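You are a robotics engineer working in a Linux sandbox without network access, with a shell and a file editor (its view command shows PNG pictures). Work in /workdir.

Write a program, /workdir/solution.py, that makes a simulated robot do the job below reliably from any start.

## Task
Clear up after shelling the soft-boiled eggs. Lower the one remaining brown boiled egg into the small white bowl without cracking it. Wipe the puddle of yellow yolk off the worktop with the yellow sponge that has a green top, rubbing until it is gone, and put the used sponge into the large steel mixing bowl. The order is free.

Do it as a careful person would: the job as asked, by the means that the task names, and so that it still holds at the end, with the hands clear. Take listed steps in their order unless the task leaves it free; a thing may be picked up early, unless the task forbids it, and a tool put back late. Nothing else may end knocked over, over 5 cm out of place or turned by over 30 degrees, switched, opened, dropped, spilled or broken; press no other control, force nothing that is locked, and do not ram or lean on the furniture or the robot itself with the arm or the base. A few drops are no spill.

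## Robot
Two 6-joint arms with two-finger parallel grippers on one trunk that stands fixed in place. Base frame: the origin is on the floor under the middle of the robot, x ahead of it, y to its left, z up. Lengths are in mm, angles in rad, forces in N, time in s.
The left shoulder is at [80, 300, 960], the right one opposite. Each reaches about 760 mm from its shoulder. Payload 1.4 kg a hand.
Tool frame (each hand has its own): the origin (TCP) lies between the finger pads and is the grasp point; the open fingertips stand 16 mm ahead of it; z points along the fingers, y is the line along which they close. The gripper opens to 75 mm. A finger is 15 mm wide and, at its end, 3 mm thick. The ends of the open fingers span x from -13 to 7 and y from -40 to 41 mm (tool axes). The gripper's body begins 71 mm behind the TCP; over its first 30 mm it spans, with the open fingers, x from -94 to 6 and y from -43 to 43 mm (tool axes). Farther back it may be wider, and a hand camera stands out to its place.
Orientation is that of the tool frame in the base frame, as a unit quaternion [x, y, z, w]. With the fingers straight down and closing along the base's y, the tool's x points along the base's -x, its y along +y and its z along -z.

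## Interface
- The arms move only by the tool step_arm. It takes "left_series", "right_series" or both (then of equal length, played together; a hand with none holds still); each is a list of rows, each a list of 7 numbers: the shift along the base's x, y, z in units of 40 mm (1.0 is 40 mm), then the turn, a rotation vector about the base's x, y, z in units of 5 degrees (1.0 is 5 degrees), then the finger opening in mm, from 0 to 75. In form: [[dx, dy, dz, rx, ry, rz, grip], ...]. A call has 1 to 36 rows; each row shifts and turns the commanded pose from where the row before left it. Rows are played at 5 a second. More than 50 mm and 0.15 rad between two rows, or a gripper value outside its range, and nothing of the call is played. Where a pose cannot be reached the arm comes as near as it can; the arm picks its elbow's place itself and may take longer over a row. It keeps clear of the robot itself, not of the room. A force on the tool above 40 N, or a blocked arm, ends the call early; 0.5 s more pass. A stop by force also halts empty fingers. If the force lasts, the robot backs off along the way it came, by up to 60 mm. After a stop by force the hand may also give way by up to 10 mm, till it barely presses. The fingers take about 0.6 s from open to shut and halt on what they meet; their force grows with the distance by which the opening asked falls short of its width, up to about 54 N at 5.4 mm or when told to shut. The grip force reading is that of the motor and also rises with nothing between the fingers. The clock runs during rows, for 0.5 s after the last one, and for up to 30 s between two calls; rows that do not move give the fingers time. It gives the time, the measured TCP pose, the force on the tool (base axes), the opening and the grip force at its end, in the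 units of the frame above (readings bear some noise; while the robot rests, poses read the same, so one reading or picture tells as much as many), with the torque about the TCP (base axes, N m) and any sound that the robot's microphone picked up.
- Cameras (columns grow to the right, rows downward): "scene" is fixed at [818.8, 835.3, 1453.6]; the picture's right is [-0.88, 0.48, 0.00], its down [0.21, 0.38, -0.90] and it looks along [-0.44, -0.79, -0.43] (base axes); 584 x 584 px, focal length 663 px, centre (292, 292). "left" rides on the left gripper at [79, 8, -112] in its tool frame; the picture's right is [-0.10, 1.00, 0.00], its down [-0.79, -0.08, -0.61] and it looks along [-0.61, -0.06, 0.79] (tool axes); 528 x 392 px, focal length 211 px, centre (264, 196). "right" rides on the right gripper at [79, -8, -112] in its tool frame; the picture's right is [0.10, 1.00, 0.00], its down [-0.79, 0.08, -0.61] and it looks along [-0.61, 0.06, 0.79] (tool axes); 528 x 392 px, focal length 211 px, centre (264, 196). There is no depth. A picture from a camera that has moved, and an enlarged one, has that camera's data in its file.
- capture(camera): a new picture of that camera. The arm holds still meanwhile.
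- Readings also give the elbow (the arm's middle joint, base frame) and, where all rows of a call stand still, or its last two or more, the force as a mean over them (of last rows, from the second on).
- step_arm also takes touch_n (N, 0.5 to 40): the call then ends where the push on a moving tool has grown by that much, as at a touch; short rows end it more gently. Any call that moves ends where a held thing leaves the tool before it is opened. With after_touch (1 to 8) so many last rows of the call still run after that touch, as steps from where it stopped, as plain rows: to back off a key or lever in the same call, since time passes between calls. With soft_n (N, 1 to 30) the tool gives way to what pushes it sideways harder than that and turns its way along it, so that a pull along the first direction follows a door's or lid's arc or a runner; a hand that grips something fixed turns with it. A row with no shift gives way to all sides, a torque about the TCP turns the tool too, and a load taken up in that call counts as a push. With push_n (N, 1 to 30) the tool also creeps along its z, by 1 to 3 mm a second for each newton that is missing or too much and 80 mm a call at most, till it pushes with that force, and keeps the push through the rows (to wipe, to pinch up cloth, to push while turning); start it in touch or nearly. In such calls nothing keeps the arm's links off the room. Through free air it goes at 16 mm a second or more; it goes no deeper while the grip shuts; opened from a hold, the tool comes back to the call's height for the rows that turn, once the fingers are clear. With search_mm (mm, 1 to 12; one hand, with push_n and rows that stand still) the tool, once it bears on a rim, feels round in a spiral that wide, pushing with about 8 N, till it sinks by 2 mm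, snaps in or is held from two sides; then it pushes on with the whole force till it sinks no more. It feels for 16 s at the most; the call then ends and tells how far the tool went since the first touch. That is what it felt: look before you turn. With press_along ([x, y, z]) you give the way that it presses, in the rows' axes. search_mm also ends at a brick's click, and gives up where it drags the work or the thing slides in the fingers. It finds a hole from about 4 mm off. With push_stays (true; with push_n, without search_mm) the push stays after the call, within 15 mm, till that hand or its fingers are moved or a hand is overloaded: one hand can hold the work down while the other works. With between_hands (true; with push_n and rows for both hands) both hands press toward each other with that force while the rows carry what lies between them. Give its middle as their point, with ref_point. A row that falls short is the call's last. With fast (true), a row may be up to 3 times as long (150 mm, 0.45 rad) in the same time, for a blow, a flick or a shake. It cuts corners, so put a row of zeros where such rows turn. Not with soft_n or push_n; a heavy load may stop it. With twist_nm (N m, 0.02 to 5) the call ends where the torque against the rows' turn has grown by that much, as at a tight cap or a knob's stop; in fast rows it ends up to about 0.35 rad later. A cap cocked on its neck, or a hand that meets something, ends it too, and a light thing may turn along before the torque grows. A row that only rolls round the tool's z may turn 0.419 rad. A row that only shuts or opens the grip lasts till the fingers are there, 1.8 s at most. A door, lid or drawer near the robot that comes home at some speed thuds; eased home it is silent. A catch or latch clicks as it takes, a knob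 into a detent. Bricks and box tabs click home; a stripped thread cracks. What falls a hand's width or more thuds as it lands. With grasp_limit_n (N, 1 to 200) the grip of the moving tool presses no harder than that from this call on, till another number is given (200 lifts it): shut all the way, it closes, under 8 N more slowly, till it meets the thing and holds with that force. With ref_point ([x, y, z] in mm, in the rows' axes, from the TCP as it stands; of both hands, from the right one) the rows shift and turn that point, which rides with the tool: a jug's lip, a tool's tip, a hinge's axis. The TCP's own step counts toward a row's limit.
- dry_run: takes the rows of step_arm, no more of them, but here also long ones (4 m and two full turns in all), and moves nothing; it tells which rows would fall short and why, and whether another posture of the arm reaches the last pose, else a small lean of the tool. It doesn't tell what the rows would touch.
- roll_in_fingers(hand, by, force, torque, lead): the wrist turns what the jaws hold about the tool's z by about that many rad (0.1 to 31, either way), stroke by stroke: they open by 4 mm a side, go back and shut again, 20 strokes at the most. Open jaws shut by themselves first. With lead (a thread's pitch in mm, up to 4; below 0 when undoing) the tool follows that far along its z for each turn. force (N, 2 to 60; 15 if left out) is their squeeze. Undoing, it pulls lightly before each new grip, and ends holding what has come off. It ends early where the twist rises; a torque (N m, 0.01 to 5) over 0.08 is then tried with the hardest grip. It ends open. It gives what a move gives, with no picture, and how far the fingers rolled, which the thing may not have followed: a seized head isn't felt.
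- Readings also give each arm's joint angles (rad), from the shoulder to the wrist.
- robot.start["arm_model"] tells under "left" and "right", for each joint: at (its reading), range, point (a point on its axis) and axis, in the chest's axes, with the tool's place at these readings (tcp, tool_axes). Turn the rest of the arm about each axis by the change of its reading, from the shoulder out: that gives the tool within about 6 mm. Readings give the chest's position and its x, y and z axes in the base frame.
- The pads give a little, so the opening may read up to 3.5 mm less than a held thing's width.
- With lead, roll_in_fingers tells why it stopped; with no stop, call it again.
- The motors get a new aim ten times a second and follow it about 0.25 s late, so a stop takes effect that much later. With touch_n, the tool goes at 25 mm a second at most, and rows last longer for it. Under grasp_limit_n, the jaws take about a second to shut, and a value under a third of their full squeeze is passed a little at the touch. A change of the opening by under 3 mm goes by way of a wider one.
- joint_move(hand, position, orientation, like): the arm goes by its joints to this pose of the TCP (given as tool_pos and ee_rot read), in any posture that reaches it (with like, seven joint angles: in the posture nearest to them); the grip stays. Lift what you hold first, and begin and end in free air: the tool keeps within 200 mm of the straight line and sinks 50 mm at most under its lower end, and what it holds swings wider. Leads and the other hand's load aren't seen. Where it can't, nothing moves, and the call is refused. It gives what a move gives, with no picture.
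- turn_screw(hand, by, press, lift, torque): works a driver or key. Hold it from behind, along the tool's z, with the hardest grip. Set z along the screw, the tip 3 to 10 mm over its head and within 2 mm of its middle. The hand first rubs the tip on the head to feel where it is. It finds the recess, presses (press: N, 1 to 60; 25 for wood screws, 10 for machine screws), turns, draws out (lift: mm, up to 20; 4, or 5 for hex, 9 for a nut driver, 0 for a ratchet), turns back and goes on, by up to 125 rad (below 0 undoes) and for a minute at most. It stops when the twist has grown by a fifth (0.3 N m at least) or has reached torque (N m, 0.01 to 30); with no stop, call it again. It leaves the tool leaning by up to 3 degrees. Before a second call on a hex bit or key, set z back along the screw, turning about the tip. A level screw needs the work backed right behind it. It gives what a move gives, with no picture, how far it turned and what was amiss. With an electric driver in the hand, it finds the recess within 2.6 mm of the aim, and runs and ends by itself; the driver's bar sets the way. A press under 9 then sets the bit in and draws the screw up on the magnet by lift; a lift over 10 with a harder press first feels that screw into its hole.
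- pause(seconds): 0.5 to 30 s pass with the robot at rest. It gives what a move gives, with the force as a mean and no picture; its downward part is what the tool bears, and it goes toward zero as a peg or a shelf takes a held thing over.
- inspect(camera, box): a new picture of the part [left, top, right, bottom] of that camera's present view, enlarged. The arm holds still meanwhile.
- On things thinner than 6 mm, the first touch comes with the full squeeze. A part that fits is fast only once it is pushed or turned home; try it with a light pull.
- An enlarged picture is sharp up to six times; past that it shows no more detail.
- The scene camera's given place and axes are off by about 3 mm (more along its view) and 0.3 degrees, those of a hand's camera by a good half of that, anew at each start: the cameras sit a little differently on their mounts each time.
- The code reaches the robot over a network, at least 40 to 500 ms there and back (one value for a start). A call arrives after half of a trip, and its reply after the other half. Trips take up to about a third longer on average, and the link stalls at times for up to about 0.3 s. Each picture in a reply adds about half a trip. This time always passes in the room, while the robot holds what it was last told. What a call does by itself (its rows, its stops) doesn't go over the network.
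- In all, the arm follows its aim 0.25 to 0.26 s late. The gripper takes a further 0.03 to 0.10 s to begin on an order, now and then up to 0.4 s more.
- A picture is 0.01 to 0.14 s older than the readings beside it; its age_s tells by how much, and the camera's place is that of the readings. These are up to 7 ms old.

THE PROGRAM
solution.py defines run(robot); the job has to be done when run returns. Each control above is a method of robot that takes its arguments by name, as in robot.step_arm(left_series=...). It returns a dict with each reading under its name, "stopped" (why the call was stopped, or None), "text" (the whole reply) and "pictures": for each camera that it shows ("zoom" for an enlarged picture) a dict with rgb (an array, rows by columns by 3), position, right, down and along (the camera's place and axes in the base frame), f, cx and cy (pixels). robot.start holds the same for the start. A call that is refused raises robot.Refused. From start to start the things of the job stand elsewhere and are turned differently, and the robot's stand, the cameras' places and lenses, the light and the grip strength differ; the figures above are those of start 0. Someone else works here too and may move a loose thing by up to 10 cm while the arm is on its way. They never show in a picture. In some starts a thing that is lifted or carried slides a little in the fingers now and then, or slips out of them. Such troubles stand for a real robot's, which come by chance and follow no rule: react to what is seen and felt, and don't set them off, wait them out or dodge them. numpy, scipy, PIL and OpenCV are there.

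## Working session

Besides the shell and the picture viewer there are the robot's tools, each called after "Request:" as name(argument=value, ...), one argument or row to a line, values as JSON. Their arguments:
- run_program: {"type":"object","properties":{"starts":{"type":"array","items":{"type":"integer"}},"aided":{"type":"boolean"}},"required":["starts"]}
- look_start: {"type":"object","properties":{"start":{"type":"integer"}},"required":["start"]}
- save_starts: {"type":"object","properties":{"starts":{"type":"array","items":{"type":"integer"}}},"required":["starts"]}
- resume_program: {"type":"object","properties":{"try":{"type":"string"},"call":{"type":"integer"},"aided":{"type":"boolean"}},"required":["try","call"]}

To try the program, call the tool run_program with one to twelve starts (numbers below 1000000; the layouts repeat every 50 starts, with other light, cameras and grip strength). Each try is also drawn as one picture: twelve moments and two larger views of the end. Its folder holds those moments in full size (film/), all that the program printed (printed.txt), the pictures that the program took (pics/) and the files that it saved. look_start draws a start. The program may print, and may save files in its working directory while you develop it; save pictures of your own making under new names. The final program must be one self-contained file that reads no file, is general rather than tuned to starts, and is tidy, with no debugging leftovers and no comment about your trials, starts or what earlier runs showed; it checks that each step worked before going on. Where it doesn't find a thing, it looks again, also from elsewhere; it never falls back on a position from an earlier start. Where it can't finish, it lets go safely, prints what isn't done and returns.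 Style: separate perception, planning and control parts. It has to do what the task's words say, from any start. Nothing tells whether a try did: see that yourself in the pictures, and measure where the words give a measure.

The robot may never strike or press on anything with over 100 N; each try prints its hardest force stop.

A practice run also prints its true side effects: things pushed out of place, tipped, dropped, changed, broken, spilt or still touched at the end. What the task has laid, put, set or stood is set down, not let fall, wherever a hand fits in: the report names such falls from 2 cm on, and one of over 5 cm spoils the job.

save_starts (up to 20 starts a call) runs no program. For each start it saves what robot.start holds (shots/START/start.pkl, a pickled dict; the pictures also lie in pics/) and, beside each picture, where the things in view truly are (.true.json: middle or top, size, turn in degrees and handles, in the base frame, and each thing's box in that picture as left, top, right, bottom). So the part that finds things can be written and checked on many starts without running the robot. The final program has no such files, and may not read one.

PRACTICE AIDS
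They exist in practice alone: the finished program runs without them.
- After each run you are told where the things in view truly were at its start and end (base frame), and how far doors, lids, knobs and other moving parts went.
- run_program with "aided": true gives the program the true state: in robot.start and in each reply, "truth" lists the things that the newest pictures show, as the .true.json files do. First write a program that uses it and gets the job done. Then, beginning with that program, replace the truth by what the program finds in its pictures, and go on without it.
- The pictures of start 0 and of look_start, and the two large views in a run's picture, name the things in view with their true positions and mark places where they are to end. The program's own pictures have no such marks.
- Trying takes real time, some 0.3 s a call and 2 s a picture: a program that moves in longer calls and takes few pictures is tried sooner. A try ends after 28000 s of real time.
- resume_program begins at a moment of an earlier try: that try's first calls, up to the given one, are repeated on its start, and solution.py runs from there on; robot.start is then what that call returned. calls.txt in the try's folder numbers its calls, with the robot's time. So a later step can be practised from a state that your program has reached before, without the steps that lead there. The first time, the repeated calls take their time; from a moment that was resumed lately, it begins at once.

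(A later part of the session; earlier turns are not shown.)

```bash
cd /workdir; wc -l src/*; cat build.sh; cat src/0_head.py
```

```text
  105 src/0_head.py
  371 src/1_perc.py
  402 src/2_plan.py
  622 src/3_ctl.py
   56 src/9_dev.py
 1556 total
#!/bin/bash
cd /workdir
if [ "$1" = final ]; then cat src/[0-3]*.py | grep -v '#DEV' > solution.py; else cat src/[0-9]*.py > solution.py; fi
python3 -m py_compile solution.py && wc -l solution.py
"""Clear up after shelling the eggs.

The left hand lowers the egg into the white bowl. The right hand wipes up the yolk
with the sponge and sets the sponge down in the steel bowl.

Lengths are in mm and in the base frame. A pose is a pair of the TCP's place and a
matrix whose columns are the tool's axes.
"""
import itertools
import math
from dataclasses import dataclass

import cv2
import numpy as np
from scipy.ndimage import map_coordinates, minimum_filter1d
from scipy.optimize import least_squares
from scipy.spatial.transform import Rotation

# ======================================================================================
# The things of the job, and geometry
# ======================================================================================

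WORKTOP = 900.0
WORK_AREA = np.array([[270.0, -640.0], [860.0, 640.0]])
EGG_HALF = np.array([28.5, 21.7, 21.7])
SPONGE_HALF = np.array([48.0, 33.0, 16.0])
SCOURER = 9.5  # thickness of the sponge's green layer


@dataclass(frozen=True)
class BowlShape:
    """A bowl: its wall as (radius, height) from the middle to the rim, and its lip's width."""
    name: str
    wall: tuple
    lip: float
    least_score: float  # that a picture has to give it

    @property
    def radius(self):
        return self.wall[-1][0]

    @property
    def height(self):
        return self.wall[-1][1]


WHITE_BOWL = BowlShape("white bowl", ((0, 6), (28, 6), (46, 16), (61, 32), (71, 51), (75, 67)), 4.0, 0.32)
STEEL_BOWL = BowlShape("steel bowl", ((0, 1), (45, 1), (68, 19), (87, 43), (99, 72), (103, 97), (110, 99)), 7.0, 0.24)


@dataclass
class Thing:
    """Where a thing lies: its middle, and its axes (length, width, height) as columns."""
    centre: np.ndarray
    axes: np.ndarray

    @property
    def yaw(self):
        return math.degrees(math.atan2(self.axes[1, 0], self.axes[0, 0]))


X, Y, UP = np.eye(3)


def unit(v):
    return v / np.maximum(np.linalg.norm(v, axis=-1, keepdims=True), 1e-9)


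def rotation(vector):
    return Rotation.from_rotvec(vector).as_matrix()


def rotation_vector(matrix):
    return Rotation.from_matrix(matrix).as_rotvec()


def about(axis, radians):
    return rotation(np.multiply.outer(radians, axis))


def yawed(degrees):
    return about(UP, np.radians(degrees))


def circle(count):
    """Evenly spaced points on the level unit circle."""
    return yawed(np.arange(count) * 360 / count)[:, :, 0]


def wrap(angle, period):
    return (angle + period / 2) % period - period / 2


def flat_distance(a, b):
    return np.linalg.norm((np.asarray(a) - b)[..., :2], axis=-1)


def grid(*values):
    return np.array(list(itertools.product(*values)), float)


def in_work_area(point):
    return np.all((point[..., :2] > WORK_AREA[0]) & (point[..., :2] < WORK_AREA[1]), axis=-1)
```

```bash
cd /workdir; cat src/1_perc.py
```

```text
# ======================================================================================
# Perception
# ======================================================================================

class View:
    """A picture with its camera's geometry and two colour measures that ignore brightness."""

    def __init__(self, picture):
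        self.rgb = np.ascontiguousarray(picture["rgb"], dtype=np.uint8)
        self.origin = np.array(picture["position"], float)
        self.axes = np.array([picture[key] for key in ("right", "down", "along")], float)
        self.focal = float(picture["f"])
        self.middle = np.array([picture["cx"], picture["cy"]]) - 0.5
        self.size = np.array(self.rgb.shape[1::-1])
        smooth = cv2.GaussianBlur(self.rgb.astype(np.float32) / 255, (0, 0), 0.7)
        self.value = smooth.max(axis=2)
        scale = np.maximum(self.value, 0.15)
        self.redness = (smooth[..., 0] - smooth[..., 1]) / scale
        self.yellowness = (smooth[..., 1] - smooth[..., 2]) / scale
        self.clear = np.ones(self.value.shape, bool)  # not hidden by the camera's own hand or its load

    def turn(self, matrix, pivot):
        self.origin = pivot + matrix @ (self.origin - pivot)
        self.axes = self.axes @ matrix.T

    def project(self, points):
        local = (points - self.origin) @ self.axes.T
        return local[..., :2] / np.maximum(local[..., 2:], 1.0) * self.focal + self.middle

    def rays(self, pixels):
        return unit((pixels - self.middle) / self.focal @ self.axes[:2] + self.axes[2])

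    def on_level(self, pixels, height):
        rays = self.rays(pixels)
        return self.origin + rays * (height - self.origin[2]) / np.minimum(rays[..., 2:], -1e-3)

    def box_round(self, points):
        """Left, top, right and bottom of the part of the picture that shows these points."""
        pixels = self.project(points).clip(0, self.size)
        return [int(edge) for edge in (*pixels.min(axis=0), *pixels.max(axis=0))]

    def shows(self, pixels, border=0):
        return np.all((pixels >= border) & (pixels <= self.size - 1 - border), axis=-1)

    def sees(self, points):
        """1 for each point that is in plain view, else 0."""
        return sample(self.clear, self.project(points))

    def silhouette(self, points):
        """The part of the picture that the convex hull of these points covers."""
        points = points[(points - self.origin) @ self.axes[2] > 20]
        mask = np.zeros(self.value.shape, np.uint8)
        if len(points):
            cv2.fillConvexPoly(mask, cv2.convexHull(self.project(points).round().astype(np.int32)), 1)
        return mask > 0


def sample(image, pixels):
    return map_coordinates(image, [pixels[..., 1], pixels[..., 0]], output=np.float32, order=1)


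def egg_colour(view):
    return ((view.redness > 0.21) & (view.yellowness > 0.06) & (view.yellowness < 0.42)
            & (view.redness + view.yellowness > 0.42))


def yolk_colour(view):
    return (view.redness > 0.13) & (view.yellowness > 0.44) & (view.redness + view.yellowness > 0.66)


def green_colour(view):
    return (view.redness < -0.1) & (view.yellowness > 0.02)


def foam_colour(view):
    return (view.yellowness > 0.36) & (view.yellowness < 0.6) & (view.redness < 0.25)


def sponge_colour(view):
    both = (green_colour(view) | foam_colour(view)).astype(np.uint8)
    return cv2.morphologyEx(both, cv2.MORPH_CLOSE, disc(3)) > 0


def blobs(mask, least, opening=3):
    """The connected patches of a mask, the largest first, each as a mask."""
    mask = mask.astype(np.uint8)
    if opening:
        mask = cv2.morphologyEx(mask, cv2.MORPH_OPEN, disc(opening))
    count, labels, stats, _ = cv2.connectedComponentsWithStats(mask)
    order = sorted(range(1, count), key=lambda i: -stats[i, cv2.CC_STAT_AREA])
    return [labels == i for i in order[:40] if stats[i, cv2.CC_STAT_AREA] >= least]


def disc(size):
    return cv2.getStructuringElement(cv2.MORPH_ELLIPSE, (size, size))


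def grown(mask, pixels):
    return cv2.dilate(mask.astype(np.uint8), disc(2 * pixels + 1)) > 0


def pixels_of(mask):
    return np.argwhere(mask)[:, ::-1].astype(float)


# ---- Convex things, by their outline

BEARINGS = circle(48)[:, :2]


def outline(pixels):
    """How far a set of pixels extends along each bearing."""
    return (pixels @ BEARINGS.T).max(axis=0)


def egg_surface():
    along, around = grid(np.linspace(0, math.pi, 21), np.linspace(0, 2 * math.pi, 28, endpoint=False)).T
    girth = np.sin(along) * (1 - 0.1 * np.cos(along))
    return np.column_stack([np.cos(along), girth * np.cos(around), girth * np.sin(around)]) * EGG_HALF


def sponge_surface(low, high, corner=8.0, edge=2.0):
    """The rounded corners of the sponge's slice between two heights."""
    points = []
    for sx, sy, angle in grid((-1, 1), (-1, 1), np.linspace(0, math.pi / 2, 5)):
        for z, radius in ((low, corner - edge), (low + edge, corner), (high - edge, corner), (high, corner - edge)):
            points.append([sx * (SPONGE_HALF[0] - corner + radius * math.cos(angle)),
                           sy * (SPONGE_HALF[1] - corner + radius * math.sin(angle)), z])
    return np.array(points)


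EGG_SURFACE = egg_surface()
SPONGE_SURFACE = sponge_surface(-SPONGE_HALF[2], SPONGE_HALF[2])
SCOURER_SURFACE = sponge_surface(SPONGE_HALF[2] - SCOURER, SPONGE_HALF[2])
FOAM_SURFACE = sponge_surface(-SPONGE_HALF[2], SPONGE_HALF[2] - SCOURER)


def fit_outline(view, parts, height, rest=np.eye(3), yaws=(0, 45, 90, 135), lean=1.5):
    """Fit a body that rests with its middle at about this height to (mask, surface) pairs.

    Gives the thing, if it fits at all, and the misfit in mm. Where the picture's border cuts an
    outline, that stretch is left out. The body may lean by about `lean` degrees from its `rest`.
    """
    seen = []
    for mask, surface in parts:
        pixels = pixels_of(mask)
        whole = view.shows(pixels[(pixels @ BEARINGS.T).argmax(axis=0)], 2)
        seen.append((outline(pixels) + 0.3, whole, surface @ rest.T))
    if seen[0][1].mean() < 0.5:
        return None, math.inf
    pixels = pixels_of(parts[0][0])
    ray = view.rays(pixels.mean(axis=0))
    spread = np.linalg.norm(view.rays(pixels) - ray, axis=1).max()
    middle = seen[0][2].mean(axis=0)
    distance = 0.85 * np.linalg.norm(seen[0][2] - middle, axis=1).max() / spread
    start = view.origin + ray * distance - middle
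    mm_per_pixel = distance * (ray @ view.axes[2]) ** 1.5 / view.focal
    noise = 1.2 + 0.8 / mm_per_pixel

    def axes(v):
        return rotation(np.radians([v[4], v[5], 0.0])) @ yawed(v[3])

    def gaps(v):
        turned = axes(v).T
        return np.concatenate([(outline(view.project(surface @ turned + v[:3])) - extent)[whole]
                               for extent, whole, surface in seen])

    def residuals(v):
        ratio = gaps(v) / noise
        return np.concatenate([ratio / (1 + ratio ** 2) ** 0.25, [(v[2] - height) / 3.0], v[4:] / lean])

    best = min((least_squares(residuals, [*start, yaw, 0.0, 0.0], max_nfev=30, ftol=1e-3) for yaw in yaws),
               key=lambda fit: fit.cost).x
    misfit = np.abs(gaps(best)).mean() * mm_per_pixel + max(abs(best[2] - height) - 10, 0) / 8
    return (Thing(best[:3], axes(best) @ rest), misfit) if misfit < 4.5 else (None, math.inf)


def may_lie_on_worktop(view, mask, height, reach):
    """Whether a patch fits a thing at this height that extends over (least, most) from its middle."""
    pixels = pixels_of(mask)
    ray = view.rays(pixels.mean(axis=0))
    spread = np.linalg.norm(view.rays(pixels) - ray, axis=1).max()
    places = view.origin + np.outer(np.linspace(*reach, 40) / spread, ray)
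    return np.any(in_work_area(places) & (np.abs(places[:, 2] - height) < 22))


def egg_patches(view):
    yolk = grown(yolk_colour(view), 1)
    tint = view.redness + 0.5 * view.yellowness  # strong on the shaded side
    glow = tint * view.value  # strong on the lit side
    for rough in blobs(egg_colour(view) & ~yolk, 50, opening=5):
        near = grown(rough, 2 + int(0.1 * math.sqrt(rough.sum())))
        around = grown(near, 3) & ~near
        shaded, lit = (measure > 0.5 * (np.percentile(measure[rough], 60) + max(np.median(measure[around]), floor))
                       for measure, floor in ((tint, 0.2), (glow, 0.1)))
        yield from blobs(near & (shaded | lit) & ~yolk, 50, opening=5)[:1]


def find_egg(view, level=WORKTOP):
    height = level + EGG_HALF[2] - 1
    fits = [fit_outline(view, [(mask, EGG_SURFACE)], height, yaws=(20, 110, 200, 290), lean=0.3)
            for mask in egg_patches(view) if may_lie_on_worktop(view, mask, height, (18, 33))]
    return min(fits, key=lambda fit: fit[1], default=(None, math.inf))[0]


def likeness(view, sponge, mask, green):
    """The share of a patch's pixels that have the colour which the sponge would give them."""
    whole, scourer, foam = (view.silhouette(surface @ sponge.axes.T + sponge.centre)
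                            for surface in (SPONGE_SURFACE, SCOURER_SURFACE, FOAM_SURFACE))
    if (view.origin - sponge.centre) @ sponge.axes[:, 2] < SPONGE_HALF[2] - SCOURER:
        scourer &= ~foam
    return (whole & mask & (scourer == green)).sum() / (whole & view.clear | mask).sum()


def find_sponge(view, level=WORKTOP):
    """The sponge: green side up, or else upside down or on one of its long sides."""
    green, found = green_colour(view), [(0.0, None)]
    for mask in blobs(sponge_colour(view), 120):
        scourer = blobs(mask & green, 25, opening=2)
        if not scourer:
            continue
        whole, top = (mask, SPONGE_SURFACE), (scourer[0], SCOURER_SURFACE)
        if may_lie_on_worktop(view, mask, level + 24, (30, 70)):
            for quarters in range(4):
                rest = about(X, quarters * math.pi / 2)
                sponge = fit_outline(view, [whole] if quarters else [whole, top],
                                     level + np.abs(rest[2]) @ SPONGE_HALF, rest)[0]
                match = 0.0 if sponge is None else likeness(view, sponge, mask, green)
                note('sponge likeness', quarters, float(match))  #DEV
                if match > 0.86:
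                    return sponge
                if match > 0.7:
                    found.append((match, sponge))
        if top[0].sum() > 80 and may_lie_on_worktop(view, top[0], level + 28, (28, 66)):
            sponge, misfit = fit_outline(view, [top], level + SPONGE_HALF[2])  # the foam may blend with yolk or glare
            found.append((0.7 - misfit / 10, sponge))
    return max(found, key=lambda entry: entry[0])[1]


# ---- Yolk, by its colour

def covered_by(view, sponge, margin):
    """The part of the picture that the sponge covers, when enlarged by the margin."""
    return view.silhouette((SPONGE_SURFACE + margin * np.sign(SPONGE_SURFACE)) @ sponge.axes.T + sponge.centre)


def find_puddle(view, level=WORKTOP, sponge=None):
    """The middle of the largest patch of wet yolk on the worktop."""
    mask = yolk_colour(view) & (view.value > 0.5)
    if sponge is not None:
        mask &= ~covered_by(view, sponge, 6)
    for patch in blobs(mask, 25):
        points = view.on_level(pixels_of(patch), level + 2)
        _, radius = cv2.minEnclosingCircle(points[:, :2].astype(np.float32))
        if np.all(in_work_area(points)) and 9 < radius < 85:
            return np.array([*np.median(points[:, :2], axis=0), level])
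    return None


def find_smears(view, around, radius, sponge):
    """The spots near a place on the worktop that bear yolk, one for each square mm, and the share seen."""
    steps = np.arange(-radius, radius + 1.0)
    spots = around + grid(steps, steps, [0]).reshape(len(steps), len(steps), 3)
    pixels = view.project(spots)
    inside = flat_distance(spots, around) <= radius
    seen = inside & (sample(view.clear & ~covered_by(view, sponge, 8), pixels) > 0.99)
    if not seen.any():
        return spots[seen], 0.0
    red, yellow = (sample(image, pixels) for image in (view.redness, view.yellowness))
    red, yellow = red - np.median(red[seen]), yellow - np.median(yellow[seen])
    stained = seen & (red > 0.07) & (yellow > 0.06) & (red + yellow > 0.19)
    stained = cv2.morphologyEx(stained.astype(np.uint8), cv2.MORPH_OPEN, np.ones((2, 2))) > 0
    return spots[stained], seen.sum() / inside.sum()


# ---- Bowls, by the edges of their rim and wall

class Edges:
    """Tells how well the edges of a picture run along given curves."""

    def __init__(self, view, blur):
        self.view = view
        grey = np.log(view.rgb.astype(np.float32).mean(axis=2) + 25)
        grey = cv2.GaussianBlur(grey, (0, 0), 0.8)
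        dv, du = np.gradient(grey)
        strength = du ** 2 + dv ** 2
        weight = view.clear * max(1, blur / 1.6) / (strength + 0.035 * np.sqrt(strength) + 1e-5)
        self.fields = [cv2.GaussianBlur(field * weight, (0, 0), blur) for field in (du ** 2 - dv ** 2, 2 * du * dv)]
        self.clutter = cv2.GaussianBlur(np.abs(grey - cv2.GaussianBlur(grey, (0, 0), 2.0)), (0, 0), 1.0) * view.clear

    def along(self, points, tangents):
        """From 1 on a sharp edge along the curve, over 0 on a blank, to -1 on one across it."""
        pixels = self.view.project(points)
        u, v = np.moveaxis(unit(self.view.project(points + tangents) - pixels), -1, 0)
        cos, sin = (sample(field, pixels) for field in self.fields)
        return cos * (v ** 2 - u ** 2) - sin * 2 * u * v


def bowl_flanks(view, shape, feet):
    """The two curves along which the camera sees the wall end, for a bowl at each of these places."""
    radii, heights = np.array(shape.wall[1:]).T
    z = np.linspace(0.25, 0.85, 7) * shape.height
    r = np.interp(z, heights, radii)
    x, y, height = (view.origin - feet).T[..., None, None]
    cosine = (r - np.gradient(r, z) * (z - height)) / np.maximum(np.hypot(x, y), 1)
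    angle = np.arctan2(y, x) + np.array([[-1], [1]]) * np.arccos(np.clip(cosine, -1, 1))
    return feet[:, None, None] + np.stack([r * np.cos(angle), r * np.sin(angle), z + 0 * angle], axis=-1), cosine < 1


def bowl_score(edges, shape, feet, count):
    """How well the picture shows this bowl at each of these places: an unbroken rim round a smooth inside."""
    ring = circle(count)
    top = feet[:, None] + UP * shape.height
    outer, inner = (edges.along(top + ring * radius, np.cross(UP, ring))
                    for radius in (shape.radius, shape.radius - shape.lip))
    unbroken = minimum_filter1d(np.maximum(outer, inner), 1 + count // 14, mode="wrap").clip(0)
    in_view = edges.view.sees(top + ring * shape.radius).mean(axis=1)
    rim = (0.35 * unbroken + 0.3 * outer + 0.15 * inner).mean(axis=1) / np.maximum(in_view, 0.6)
    points, exposed = bowl_flanks(edges.view, shape, feet)
    flanks = (edges.along(points, unit(np.gradient(points, axis=2))) * exposed).mean(axis=(1, 2))
    mouth = top + ring * np.resize((0.3, 0.8, 0.55, 0.7), count)[:, None] * (shape.radius - shape.lip)
    clutter = (sample(edges.clutter, edges.view.project(mouth)).mean(axis=1)
               / np.maximum(edges.view.sees(mouth).mean(axis=1), 0.1))
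    return rim + 0.2 * flanks - 2 * clutter


def find_bowl(view, shape, near, within, level=WORKTOP, slack=0.0):
    """The middle of the bowl's foot. `slack` is how far its height may differ from the level."""
    steps = np.arange(-within, within + 1, 7)
    feet = grid(near[0] + steps, near[1] + steps, level + np.unique([-0.55 * slack, 0, 0.55 * slack]))
    top = feet + UP * shape.height
    feet = feet[in_work_area(feet) & view.shows(view.project(top), -80) & (unit(view.origin - top)[:, 2] > 0.2)]
    if not len(feet):
        return None
    pixels_per_mm = view.focal / np.linalg.norm(view.origin - (*near[:2], level + shape.height))
    stages = [(step, Edges(view, np.clip(0.5 + 0.5 * step * pixels_per_mm, 0.7, 7))) for step in (7, 3.5, 1.5, 0.5)]
    rough, found = bowl_score(stages[0][1], shape, feet, 36), []
    for _ in range(4):
        foot = feet[rough.argmax()]
        rough[np.linalg.norm(feet - foot, axis=1) < 16] = -1
        for step, edges in stages[1:]:
            steps = np.arange(-3, 4) * step
            tries = foot + grid(steps, steps, steps if slack else [0])
            tries = tries[np.abs(tries[:, 2] - level) <= slack]
            scores = bowl_score(edges, shape, tries, 92)
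            foot = tries[scores.argmax()]
        found.append((scores.max(), foot))
    score, foot = max(found, key=lambda entry: entry[0])
    note(shape.name, float(score), float(max([s for s, f in found if flat_distance(f, foot) > 25], default=0)))  #DEV
    return foot if score > shape.least_score else None


def share_in_bowl(view, mask, shape, foot):
    """How much of a bowl's mouth a colour mask fills."""
    mouth = view.silhouette(foot + UP * shape.height + circle(36) * (shape.radius - shape.lip))
    return (mask & mouth).sum() / max(mouth.sum(), 1)


# ---- The room's straight edges, which show how a hand's camera is truly turned

def straight_edges(view):
    """For each straight edge in a hand's picture, the normal of its plane of sight and a weight."""
    grey = cv2.createCLAHE(3.0, (4, 4)).apply(cv2.cvtColor(view.rgb, cv2.COLOR_RGB2GRAY))
    lines = cv2.createLineSegmentDetector().detect(grey)[0]
    ends = np.zeros((0, 2, 2)) if lines is None else lines.reshape(-1, 2, 2).astype(float)
    length = np.linalg.norm(ends[:, 0] - ends[:, 1], axis=1)
    usable = (sample(view.clear, ends.mean(axis=1)) > 0.5) & (length > 14)
    rays = view.rays(ends[usable])
    return unit(np.cross(rays[:, 0], rays[:, 1])), np.minimum(length[usable], 60) / 30
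```

```bash
cd /workdir; cat src/2_plan.py
```

```text
# ======================================================================================
# Planning
# ======================================================================================

OPEN = 75.0
NUDGE_OPENING = 32.0
EGG_IN_TOOL = np.array([-1.0, 0.0, 6.5])  # near the fingertips, so that the egg meets the bowl before they do
SPONGE_GRIP_HEIGHT = 14.0  # of the TCP over the sponge's middle: the fingertips stay off the worktop


def tool_axes(heading, tilt, roll=0.0):
    """Fingers leaning from straight down toward a heading, then rolled; all in degrees."""
    return yawed(heading) @ about(Y, -np.radians(tilt)) @ np.diag([-1.0, 1.0, -1.0]) @ yawed(roll)


def angle_between(a, b):
    return np.degrees(np.linalg.norm(rotation_vector(a @ np.swapaxes(b, -1, -2)), axis=-1))


class ArmModel:
    """An arm's kinematics, with the joint offsets by which the hand differs from its readings.

    Joints: base, shoulder, elbow, wrist pitch, wrist yaw, roll.
    """
    SHOULDER, UPPER, FORE, LINK, ELBOW_BEND = 20.0, 264.0, 252.3, 74.0, 0.240
    WRIST = np.array([-44.0, 0.0, -166.5])
    LONGEST, EASY = 513.0, 490.0  # from the shoulder to the wrist's pitch joint
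    LOW = np.array([-1.5, -1.2, 0.0, -1.5, -1.45, -2.0])
    HIGH = np.array([1.5, 2.0, 2.9, 1.5, 1.45, 2.0])
    STRIDE = np.array([0.09, 0.06, 0.09, 0.12, 0.12, 0.14])  # in one row; more makes the arm sway

    def __init__(self, base):
        self.base = base
        self.offsets = np.zeros(4)
        self.sightings = []

    def bearing(self, point):
        return math.degrees(math.atan2(point[1] - self.base[1], point[0] - self.base[0]))

    def offset_axes(self, place, axes):
        """The axes of the base, of the three pitch joints, of the yaw and of the roll."""
        pitch = unit(np.cross(UP, place + axes @ self.WRIST - self.base))
        roll = axes[..., 2] + 0 * pitch
        return np.stack([UP + 0 * pitch, pitch, unit(np.cross(pitch, roll)), roll], axis=-1)

    def true_axes(self, place, read):
        return rotation(self.offset_axes(place, read) @ self.offsets) @ read

    def read_axes(self, place, true):
        read = true
        for _ in range(3):
            read = rotation(-self.offset_axes(place, read) @ self.offsets) @ true
        return read

    def calibrate(self, place, read, normals, weights):
        """Find the offsets that make the room's edges, as seen so far, run along the base's axes."""
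        axes = self.offset_axes(place, read)
        if len(normals) < 30:
            return
        if not self.sightings:
            turns = np.radians(grid(*[np.arange(-10, 10.1, 1.25)] * 3))
            votes = np.exp(-(np.abs(rotation(turns) @ normals.T).min(axis=1) / 0.018) ** 2) @ weights
            self.offsets = np.linalg.pinv(axes) @ turns[votes.argmax()]
        self.sightings.append((axes, normals, weights))

        def residuals(offsets):
            skews = [np.abs(n @ rotation(a @ offsets).T).min(axis=1) * w / 0.012 for a, n, w in self.sightings]
            skews = np.concatenate(skews)
            return np.concatenate([skews / np.sqrt(1 + skews ** 2), offsets / 0.04])

        self.offsets = least_squares(residuals, self.offsets, x_scale=0.01, max_nfev=30).x

    def inverse(self, place, read):
        """Joint angles, and the stretch that the pose asks of the arm."""
        wrist = place + read @ self.WRIST - self.base
        base = np.arctan2(wrist[..., 1], wrist[..., 0])
        local = about(UP, -base) @ read
        pitch = np.arctan2(local[..., 0, 2], local[..., 2, 2]) % (2 * math.pi)
        yaw = np.arcsin(np.clip(local[..., 1, 2], -1, 1))
        roll = np.arctan2(local[..., 1, 0], local[..., 1, 1])
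        out = np.linalg.norm(wrist[..., :2], axis=-1) - self.SHOULDER - self.LINK * np.sin(pitch)
        up = wrist[..., 2] - self.LINK * np.cos(pitch)
        stretch = np.hypot(out, up)
        elbow = np.arccos((np.clip(stretch, 50, self.LONGEST) ** 2 - self.UPPER ** 2 - self.FORE ** 2)
                          / (2 * self.UPPER * self.FORE))
        shoulder = np.arctan2(out, up) - np.arctan2(self.FORE * np.sin(elbow), self.UPPER + self.FORE * np.cos(elbow))
        elbow = elbow + self.ELBOW_BEND
        return np.stack([base, shoulder, elbow, pitch - shoulder - elbow, yaw, roll], axis=-1), stretch

    def forward(self, joints):
        base, shoulder, elbow, bend, yaw, roll = np.moveaxis(joints, -1, 0)
        pitch = shoulder + elbow + bend
        links = ((self.UPPER, shoulder), (self.FORE, shoulder + elbow - self.ELBOW_BEND), (self.LINK, pitch))
        out = self.SHOULDER + sum(length * np.sin(angle) for length, angle in links)
        up = sum(length * np.cos(angle) for length, angle in links)
        read = about(UP, base) @ about(Y, pitch) @ about(X, -yaw) @ about(UP, roll)
        return self.base + np.stack([out * np.cos(base), out * np.sin(base), up], axis=-1) - read @ self.WRIST, read

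    def nearest(self, place, true):
        """The pose itself or, where the arm cannot take it, one near it that it can."""
        joints, _ = self.inverse(place, self.read_axes(place, true))
        place, read = self.forward(np.clip(joints, self.LOW, self.HIGH))
        return place, self.true_axes(place, read)

    def strain(self, place, true):
        """0 for an easy pose, about 5 at the end of the reach or of a joint's range, steeply more beyond."""
        joints, stretch = self.inverse(place, self.read_axes(place, true))
        room = np.minimum(joints - self.LOW, self.HIGH - joints).min(axis=-1)
        tight = np.maximum((stretch - self.EASY) / (self.LONGEST - self.EASY), 1 - room / 0.15).clip(0)
        return 5 * tight ** 2 + 100 * (tight - 1).clip(0)


def hand_points(opening):
    """Points on the hand, in the tool frame: those of the fingers' ends, and all the others."""
    def fingers(heights):
        points = []
        for z in heights:
            back = np.interp(z, (-57, -40, -20, 0, 16), (-94, -48, -27, -15, -8))
            thick = np.interp(z, (-57, 0, 16), (26, 5, 3))
            sides = np.outer((-1, 1), (opening / 2, opening / 2 + thick)).ravel()
            points.append(grid(np.linspace(back, 6, 2 + int(-back / 25)), sides, [z]))
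        return np.vstack(points)

    plate = grid((-94, -60, -25, 6), np.linspace(-43, 43, 5), (-72, -89))
    ring = circle(8) * 29
    housing = np.vstack([ring + (-44, 0, z) for z in (-103, -118, -140, -165, -190)])
    stalk = grid(np.linspace(-15, 75, 10), (-7, 7), (-4, 4))
    stalk[:, 2] += -123.5 + 0.09 * stalk[:, 0]
    camera = grid((-11, 11), (-19, 0, 19), (-11, 11)) @ about(Y, -0.65).T + (86, 0, -120)
    return fingers((16, 4, -8)), np.vstack([fingers((-20, -32, -44, -57, -69)), plate, housing, stalk, camera])


def placed(points, place, axes):
    """Points of the tool frame in the base frame, for one pose or many."""
    return points @ np.swapaxes(axes, -1, -2) + place[..., None, :]


def gap_to_wall(points, shape, foot):
    """Distance from a bowl's wall."""
    spot = np.stack([flat_distance(points, foot), points[..., 2] - foot[2]], axis=-1)
    wall, gap = np.array(shape.wall, float), np.inf
    for a, b in zip(wall, wall[1:]):
        along = ((spot - a) @ (b - a) / ((b - a) @ (b - a))).clip(0, 1)
        gap = np.minimum(gap, np.linalg.norm(spot - a - along[..., None] * (b - a), axis=-1))
    return gap


def gap_to_bowl(points, shape, foot):
    """Distance from the drum that encloses a bowl, below 0 inside it: nothing is to get under the rim."""
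    beside, above = flat_distance(points, foot) - shape.radius, points[..., 2] - foot[2] - shape.height
    return np.hypot(beside.clip(0), above.clip(0)) + np.maximum(beside, above).clip(None, 0)


def height_over_bowl(points, shape, foot):
    return points[..., 2] - foot[2] - np.interp(flat_distance(points, foot), *np.array(shape.wall).T)


class Worktop:
    """What is known of the things on the worktop."""

    def __init__(self):
        self.bowls = {}
        self.egg = None
        self.sponge = None
        self.yolk = None

    def gap(self, points, skip=None):
        """The least distance of these points from all things but `skip`."""
        gaps = [np.full(points.shape[:-1], 500.0)]
        gaps += [gap_to_bowl(points, shape, foot) for shape, foot in self.bowls.items() if shape is not skip]
        if self.egg is not None and self.egg is not skip:
            gaps.append(np.linalg.norm(points - self.egg.centre, axis=-1) - EGG_HALF[0])
        if self.sponge is not None and self.sponge is not skip:
            gaps.append((np.abs((points - self.sponge.centre) @ self.sponge.axes) - SPONGE_HALF).max(axis=-1))
        return np.min(gaps, axis=0).min(axis=-1)

    def overhang(self, place):
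        """How far a place may lie in front of the worktop, which surely reaches as near as the yolk."""
        return 0 * place[..., 0] if self.yolk is None else (self.yolk[0] - 45 - place[..., 0]).clip(0)


def crowding(gap, wanted):
    """0 with the wanted gap, 5 with half of it, 20 at a touch."""
    return 20 * (1 - gap / wanted).clip(0) ** 2


def pose_cost(model, worktop, place, axes, opening, target):
    """How awkward poses are in which the fingers work on `target`."""
    place = place + 0 * axes[..., 0]
    cost = model.strain(place, axes)
    likely = cost < cost.min() + 40
    tips, rest = (placed(points, place[likely], axes[likely]) for points in hand_points(opening))
    cost[likely] += (crowding(np.minimum(worktop.gap(tips, target), worktop.gap(rest, target)), 32)
                     + crowding(rest[..., 2].min(axis=-1) - WORKTOP, 24))
    cost[~likely] += 100
    return cost


def straight(start, end, step=35.0, turn=6.0):
    """Evenly spaced poses after `start`, up to `end`."""
    count = max(1, math.ceil(np.linalg.norm(end[0] - start[0]) / step), math.ceil(angle_between(start[1], end[1]) / turn))
    share = np.arange(1, count + 1)[:, None] / count
    return start[0] + share * (end[0] - start[0]), rotation(share * rotation_vector(end[1] @ start[1].T)) @ start[1]


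def plan_route(model, worktop, start, end, body, laden):
    """Poses that lead from `start` to `end` and keep the points of `body` off the things."""
    def detours(pose):
        inward = unit((model.base - pose[0]) * (1, 1, 0))
        return [model.nearest(pose[0] + UP * up + inward * back, pose[1])
                for up, back in ((0, 0), (45, 0), (95, 0), (150, 40), (0, 50), (70, 70), (140, 130))]

    def cost(a, b):
        length = np.linalg.norm(b[0] - a[0])
        places, axes = model.nearest(*straight(a, b, step=15))
        points = placed(body, places, axes)
        tight = (crowding(worktop.gap(points), 35) + crowding(points[..., 2].min(axis=-1) - WORKTOP, 25)
                 + laden * worktop.overhang(places) / 50)
        return tight.mean() * (length + 2 * angle_between(a[1], b[1])) / 15 + length / 40

    firsts = [(cost(start, pose), pose) for pose in detours(start)]
    lasts = [(cost(pose, end), pose) for pose in detours(end)]
    (_, first), (_, last) = min(itertools.product(firsts, lasts),
                                key=lambda pair: pair[0][0] + cost(pair[0][1], pair[1][1]) + pair[1][0])
    return [first, last, end]


def backed_off(pose, distance):
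    """A pose from which the open fingers can slide down round what lies at `pose`."""
    place, axes = pose
    return place + unit(0.6 * UP - axes[:, 2]) * distance, axes


def plan_look(model, target, height, before):
    """A pose this high over the worktop, and short of the target, with the fingers pointing at it."""
    heading = model.bearing(target)
    place = np.array([*target[:2], WORKTOP + height]) - yawed(heading)[:, 0] * before
    tilts = np.arange(14.0, 60.0, 2.0)
    axes = tool_axes(heading, tilts)
    cost = model.strain(place, axes) + np.abs(tilts - 0.85 * math.degrees(math.atan2(before, height))) / 10
    return model.nearest(place, axes[cost.argmin()])


def plan_bowl_look(model, worktop, shape, camera, body):
    """A pose from which the hand's camera (a view in the tool frame) sees the most of a bowl's rim."""
    top = worktop.bowls[shape] + UP * shape.height
    heading = model.bearing(top)
    before, above, tilt = grid(np.arange(0, 121, 15), np.arange(60, 131, 14), np.arange(14, 57, 3)).T
    place, axes = top + np.outer(above, UP) - np.outer(before, yawed(heading)[:, 0]), tool_axes(heading, tilt)
    rim = top + circle(24) * (shape.radius + np.resize((-8, 15), 24))[:, None]
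    hidden = 1 - camera.sees((rim - place[:, None]) @ axes).mean(axis=-1)
    steepness = unit(place + axes @ camera.origin - top)[:, 2]
    cost = (model.strain(place, axes) + crowding(worktop.gap(placed(body, place, axes)), 40) + 20 * hidden ** 2
            + 60 * (0.6 - steepness).clip(0) ** 2 + above / 40 + worktop.overhang(place) / 30)
    best = cost.argmin()
    note('bowl look', before[best], above[best], tilt[best], 'hidden', float(hidden[best]), 'steep', steepness[best], cost[best])  #DEV
    return model.nearest(place[best], axes[best])


def plan_egg_grasp(model, worktop, present):
    """A grip as nearly across the egg as the reach allows: narrow fingers fit best into the bowl."""
    egg = worktop.egg
    swing, tilt = grid(np.arange(-80, 81, 4), np.arange(14, 55, 3)).T
    axes = tool_axes(model.bearing(egg.centre) + swing, tilt)
    place = egg.centre - axes @ EGG_IN_TOOL
    lengthwise = axes[..., 1] @ egg.axes[:, 0]
    cost = (pose_cost(model, worktop, place, axes, OPEN, egg) + 8 * lengthwise ** 2 + (swing / 45) ** 2
            + ((tilt - 26) / 15) ** 2 + angle_between(axes, present) / 60)
    best = cost.argmin()
    note('egg grasp', swing[best], tilt[best], cost[best])  #DEV
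    return (place[best], axes[best]), cost[best]


def plan_sponge_grasp(model, worktop, sponge, deeper=0.0):
    """A grip across the sponge's width in which it can also be rubbed flat over the yolk."""
    end, tilt, behind = grid((0, 180), np.arange(20, 53, 2), (3, 10, 17, 24)).T
    ahead = yawed(sponge.yaw + end)[..., 0]
    axes = tool_axes(sponge.yaw + end, tilt)
    place = sponge.centre + UP * (SPONGE_GRIP_HEIGHT - deeper) - ahead * behind[:, None]
    heading = model.bearing(worktop.yolk)
    wiping = worktop.yolk + UP * 25 + np.outer(25 - behind, yawed(heading)[:, 0])
    wiping = model.strain(wiping, tool_axes(heading, tilt))
    awkward = pose_cost(model, worktop, place, axes, OPEN, worktop.sponge)
    cost = awkward + np.minimum(wiping, 5 + wiping / 10) + ((tilt - 28) / 20) ** 2 + (behind / 14) ** 2
    best = cost.argmin()
    return (place[best], axes[best]), cost[best] - (cost - awkward).min()


def plan_nudge(model, worktop):
    """How the fingertips, pressed on the sponge's top, can slide and turn it to where it can be gripped.

    Gives the opening, the tool's axes at the start, the shift and the turn in degrees.
    """
    sponge = worktop.sponge
    swings = np.arange(-75.0, 76.0, 15.0)
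    styles = [(tilt, 0) for tilt in (25, 35, 44, 52)] + list(itertools.product((55, 63, 70), (-80, 80)))
    tilt, roll = np.repeat(np.array(styles, float), len(swings), axis=0).T
    swing = np.tile(swings, len(styles))
    axes = tool_axes(model.bearing(sponge.centre) + swing, tilt, roll)

    def press_cost(centre):
        cost = (swing / 60) ** 2 + (tilt / 60) ** 2
        for opening, group in ((NUDGE_OPENING, roll == 0), (0.0, roll != 0)):
            place, _ = pressing_pose(centre, axes[group])
            cost[group] += pose_cost(model, worktop, place, axes[group], opening, sponge)
        return cost.reshape(len(styles), len(swings))

    first, options = press_cost(sponge.centre), []
    spare = max(sponge.centre[0] - worktop.yolk[0], 0.0)  # the worktop surely reaches as near as the yolk
    for pull, aside in grid(np.linspace(0, spare, 1 + round(spare / 30)), (-40, 0, 40)):
        shift = np.array([-pull, aside, 0.0])
        centre = sponge.centre + shift
        last = press_cost(centre)
        tight = (crowding(worktop.gap(centre[None], sponge) - 54, 20)
                 + crowding(flat_distance(centre, worktop.yolk) - 65, 35))
        for steps in range(-6, 7):
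            turn = 15.0 * steps
            _, grasp = plan_sponge_grasp(model, worktop, Thing(centre, yawed(sponge.yaw + turn)))
            skew = wrap(sponge.yaw + turn - model.bearing(centre), 180)
            outcome = (min(2 * grasp, 25 + flat_distance(centre, model.base) / 10) + (skew / 25) ** 2 * (grasp < 12)
                       + tight + np.linalg.norm(shift) / 40 + abs(turn) / 60)
            for style, index in np.ndindex(first.shape):
                if 0 <= index + steps < len(swings) and (steps == 0 or styles[style][1] == 0) and (pull or steps):
                    options.append((outcome + first[style, index] + last[style, index + steps], style, index, shift, turn))
    cost, style, index, shift, turn = min(options, key=lambda option: option[0])
    note('nudge', cost, styles[style], swings[index], shift, turn)  #DEV
    return (0.0 if styles[style][1] else NUDGE_OPENING), axes[style * len(swings) + index], shift, turn


def pressing_pose(centre, axes):
    """The pose in which the fingertips touch the middle of the sponge's top."""
    return centre + UP * (SPONGE_HALF[2] + 4) - axes @ np.array([-1.0, 0.0, 14.0]), axes


def plan_topple(model, worktop):
    """The poses between which the shut fingers push over the sponge that stands on its side."""
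    sponge = worktop.sponge
    way, swing, tilt = grid((-1, 1), np.arange(-60, 61, 15), np.arange(15, 61, 5)).T  # -1 leaves it green side up
    push = np.outer(way, unit(sponge.axes[:, 2] * (1, 1, 0)))
    axes = tool_axes(model.bearing(sponge.centre) + swing, tilt)
    place = sponge.centre + UP * 13 - axes[..., 2] * 16
    start, end, landing = place - push * 52, place + push * 35, sponge.centre + push * 50
    cost = (pose_cost(model, worktop, start, axes, 0.0, None) + pose_cost(model, worktop, end, axes, 0.0, sponge)
            + crowding(worktop.gap(landing[:, None], sponge) - 25, 30) + worktop.overhang(landing) / 2 + 8 * way)
    best = cost.argmin()
    note('topple', way[best], swing[best], tilt[best], cost[best])  #DEV
    return (start[best], axes[best]), (end[best], axes[best])


def plan_strokes(spots, along, count):
    """Where to land the sponge, one stroke after another, so that it covers the most yolk that is left.

    The sponge takes up what lies under it but pushes aside what its edge meets, so it
    is lifted between strokes, and each stroke is short and runs along its length.
    """
    axes = np.column_stack([along, np.cross(UP, along)])
    cells, amounts = np.unique(np.round(spots @ axes / 4) * 4, axis=0, return_counts=True)
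    amounts = np.sqrt(amounts)
    places = grid(*(np.arange(low - 12, high + 13, 4) for low, high in zip(cells.min(axis=0), cells.max(axis=0))))
    offsets = (places[:, None] - cells) / (40, 22)
    cover = np.exp(-(offsets ** 6 + 0.15 * offsets ** 2).sum(axis=-1))
    novelty, chosen = np.ones(len(places)), []
    for _ in range(count):
        best = (cover @ amounts * novelty).argmax()
        amounts *= 1 - 0.7 * cover[best]
        novelty[np.abs(places - places[best])[:, 1] < 6] *= 0.85
        chosen.append(axes @ places[best])
    return chosen


def plan_set_down(model, worktop, shape, load, opening, fragility):
    """How to bring `load` (points in the tool frame) lowest into a bowl with the hand clear of the rim.

    `fragility` weighs each mm that the load would sink when let go. Gives the pose over the bowl,
    the pose in it, and how awkward that is.
    """
    foot = worktop.bowls[shape]
    heading = model.bearing(foot)
    outward = yawed(heading)[:, 0]
    tips, rest = hand_points(opening)
    swing, tilt, ahead = grid((-24, 0, 24), np.arange(0, 61, 2), np.arange(-24, 25, 4)).T
    axes = tool_axes(heading + swing, tilt)
    place = foot + np.outer(ahead, outward) - axes @ load.mean(axis=0)
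    place[:, 2] -= np.minimum(*(height_over_bowl(placed(points, place, axes), shape, foot).min(axis=-1) - margin
                                for points, margin in ((load, 0), (tips, 7))))
    heights = placed(load, place, axes)[..., 2]
    over = place + np.outer(foot[2] + shape.height + 28 - heights.min(axis=-1), UP - 0.1 * outward)
    middle = heights.mean(axis=-1)
    cost = (model.strain(place, axes) + 0.2 * model.strain(over - 15 * outward, axes)
            + ((middle - middle.min()) * fragility) ** 2 + (swing / 20) ** 2 + (ahead * fragility / 3) ** 2)
    likely = np.argsort(cost)[:400]
    gap = np.inf
    for share in (0.0, 0.15, 0.3, 0.5, 0.75):
        points = placed(rest, *model.nearest(place[likely] + share * (over - place)[likely], axes[likely]))
        gap = np.minimum(gap, gap_to_wall(points, shape, foot).min(axis=-1))
        gap = np.minimum(gap, np.minimum(worktop.gap(points, shape), points[..., 2].min(axis=-1) - WORKTOP))
    choice = (cost[likely] + 1.5 * crowding(gap, 17)).argmin()
    best = likely[choice]
    note('set down', swing[best], tilt[best], 'ahead', ahead[best], 'middle', middle[best], middle.min(), 'gap', gap[choice], 'cost', cost[best])  #DEV
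    return model.nearest(over[best], axes[best]), (place[best], axes[best]), cost[best]
```

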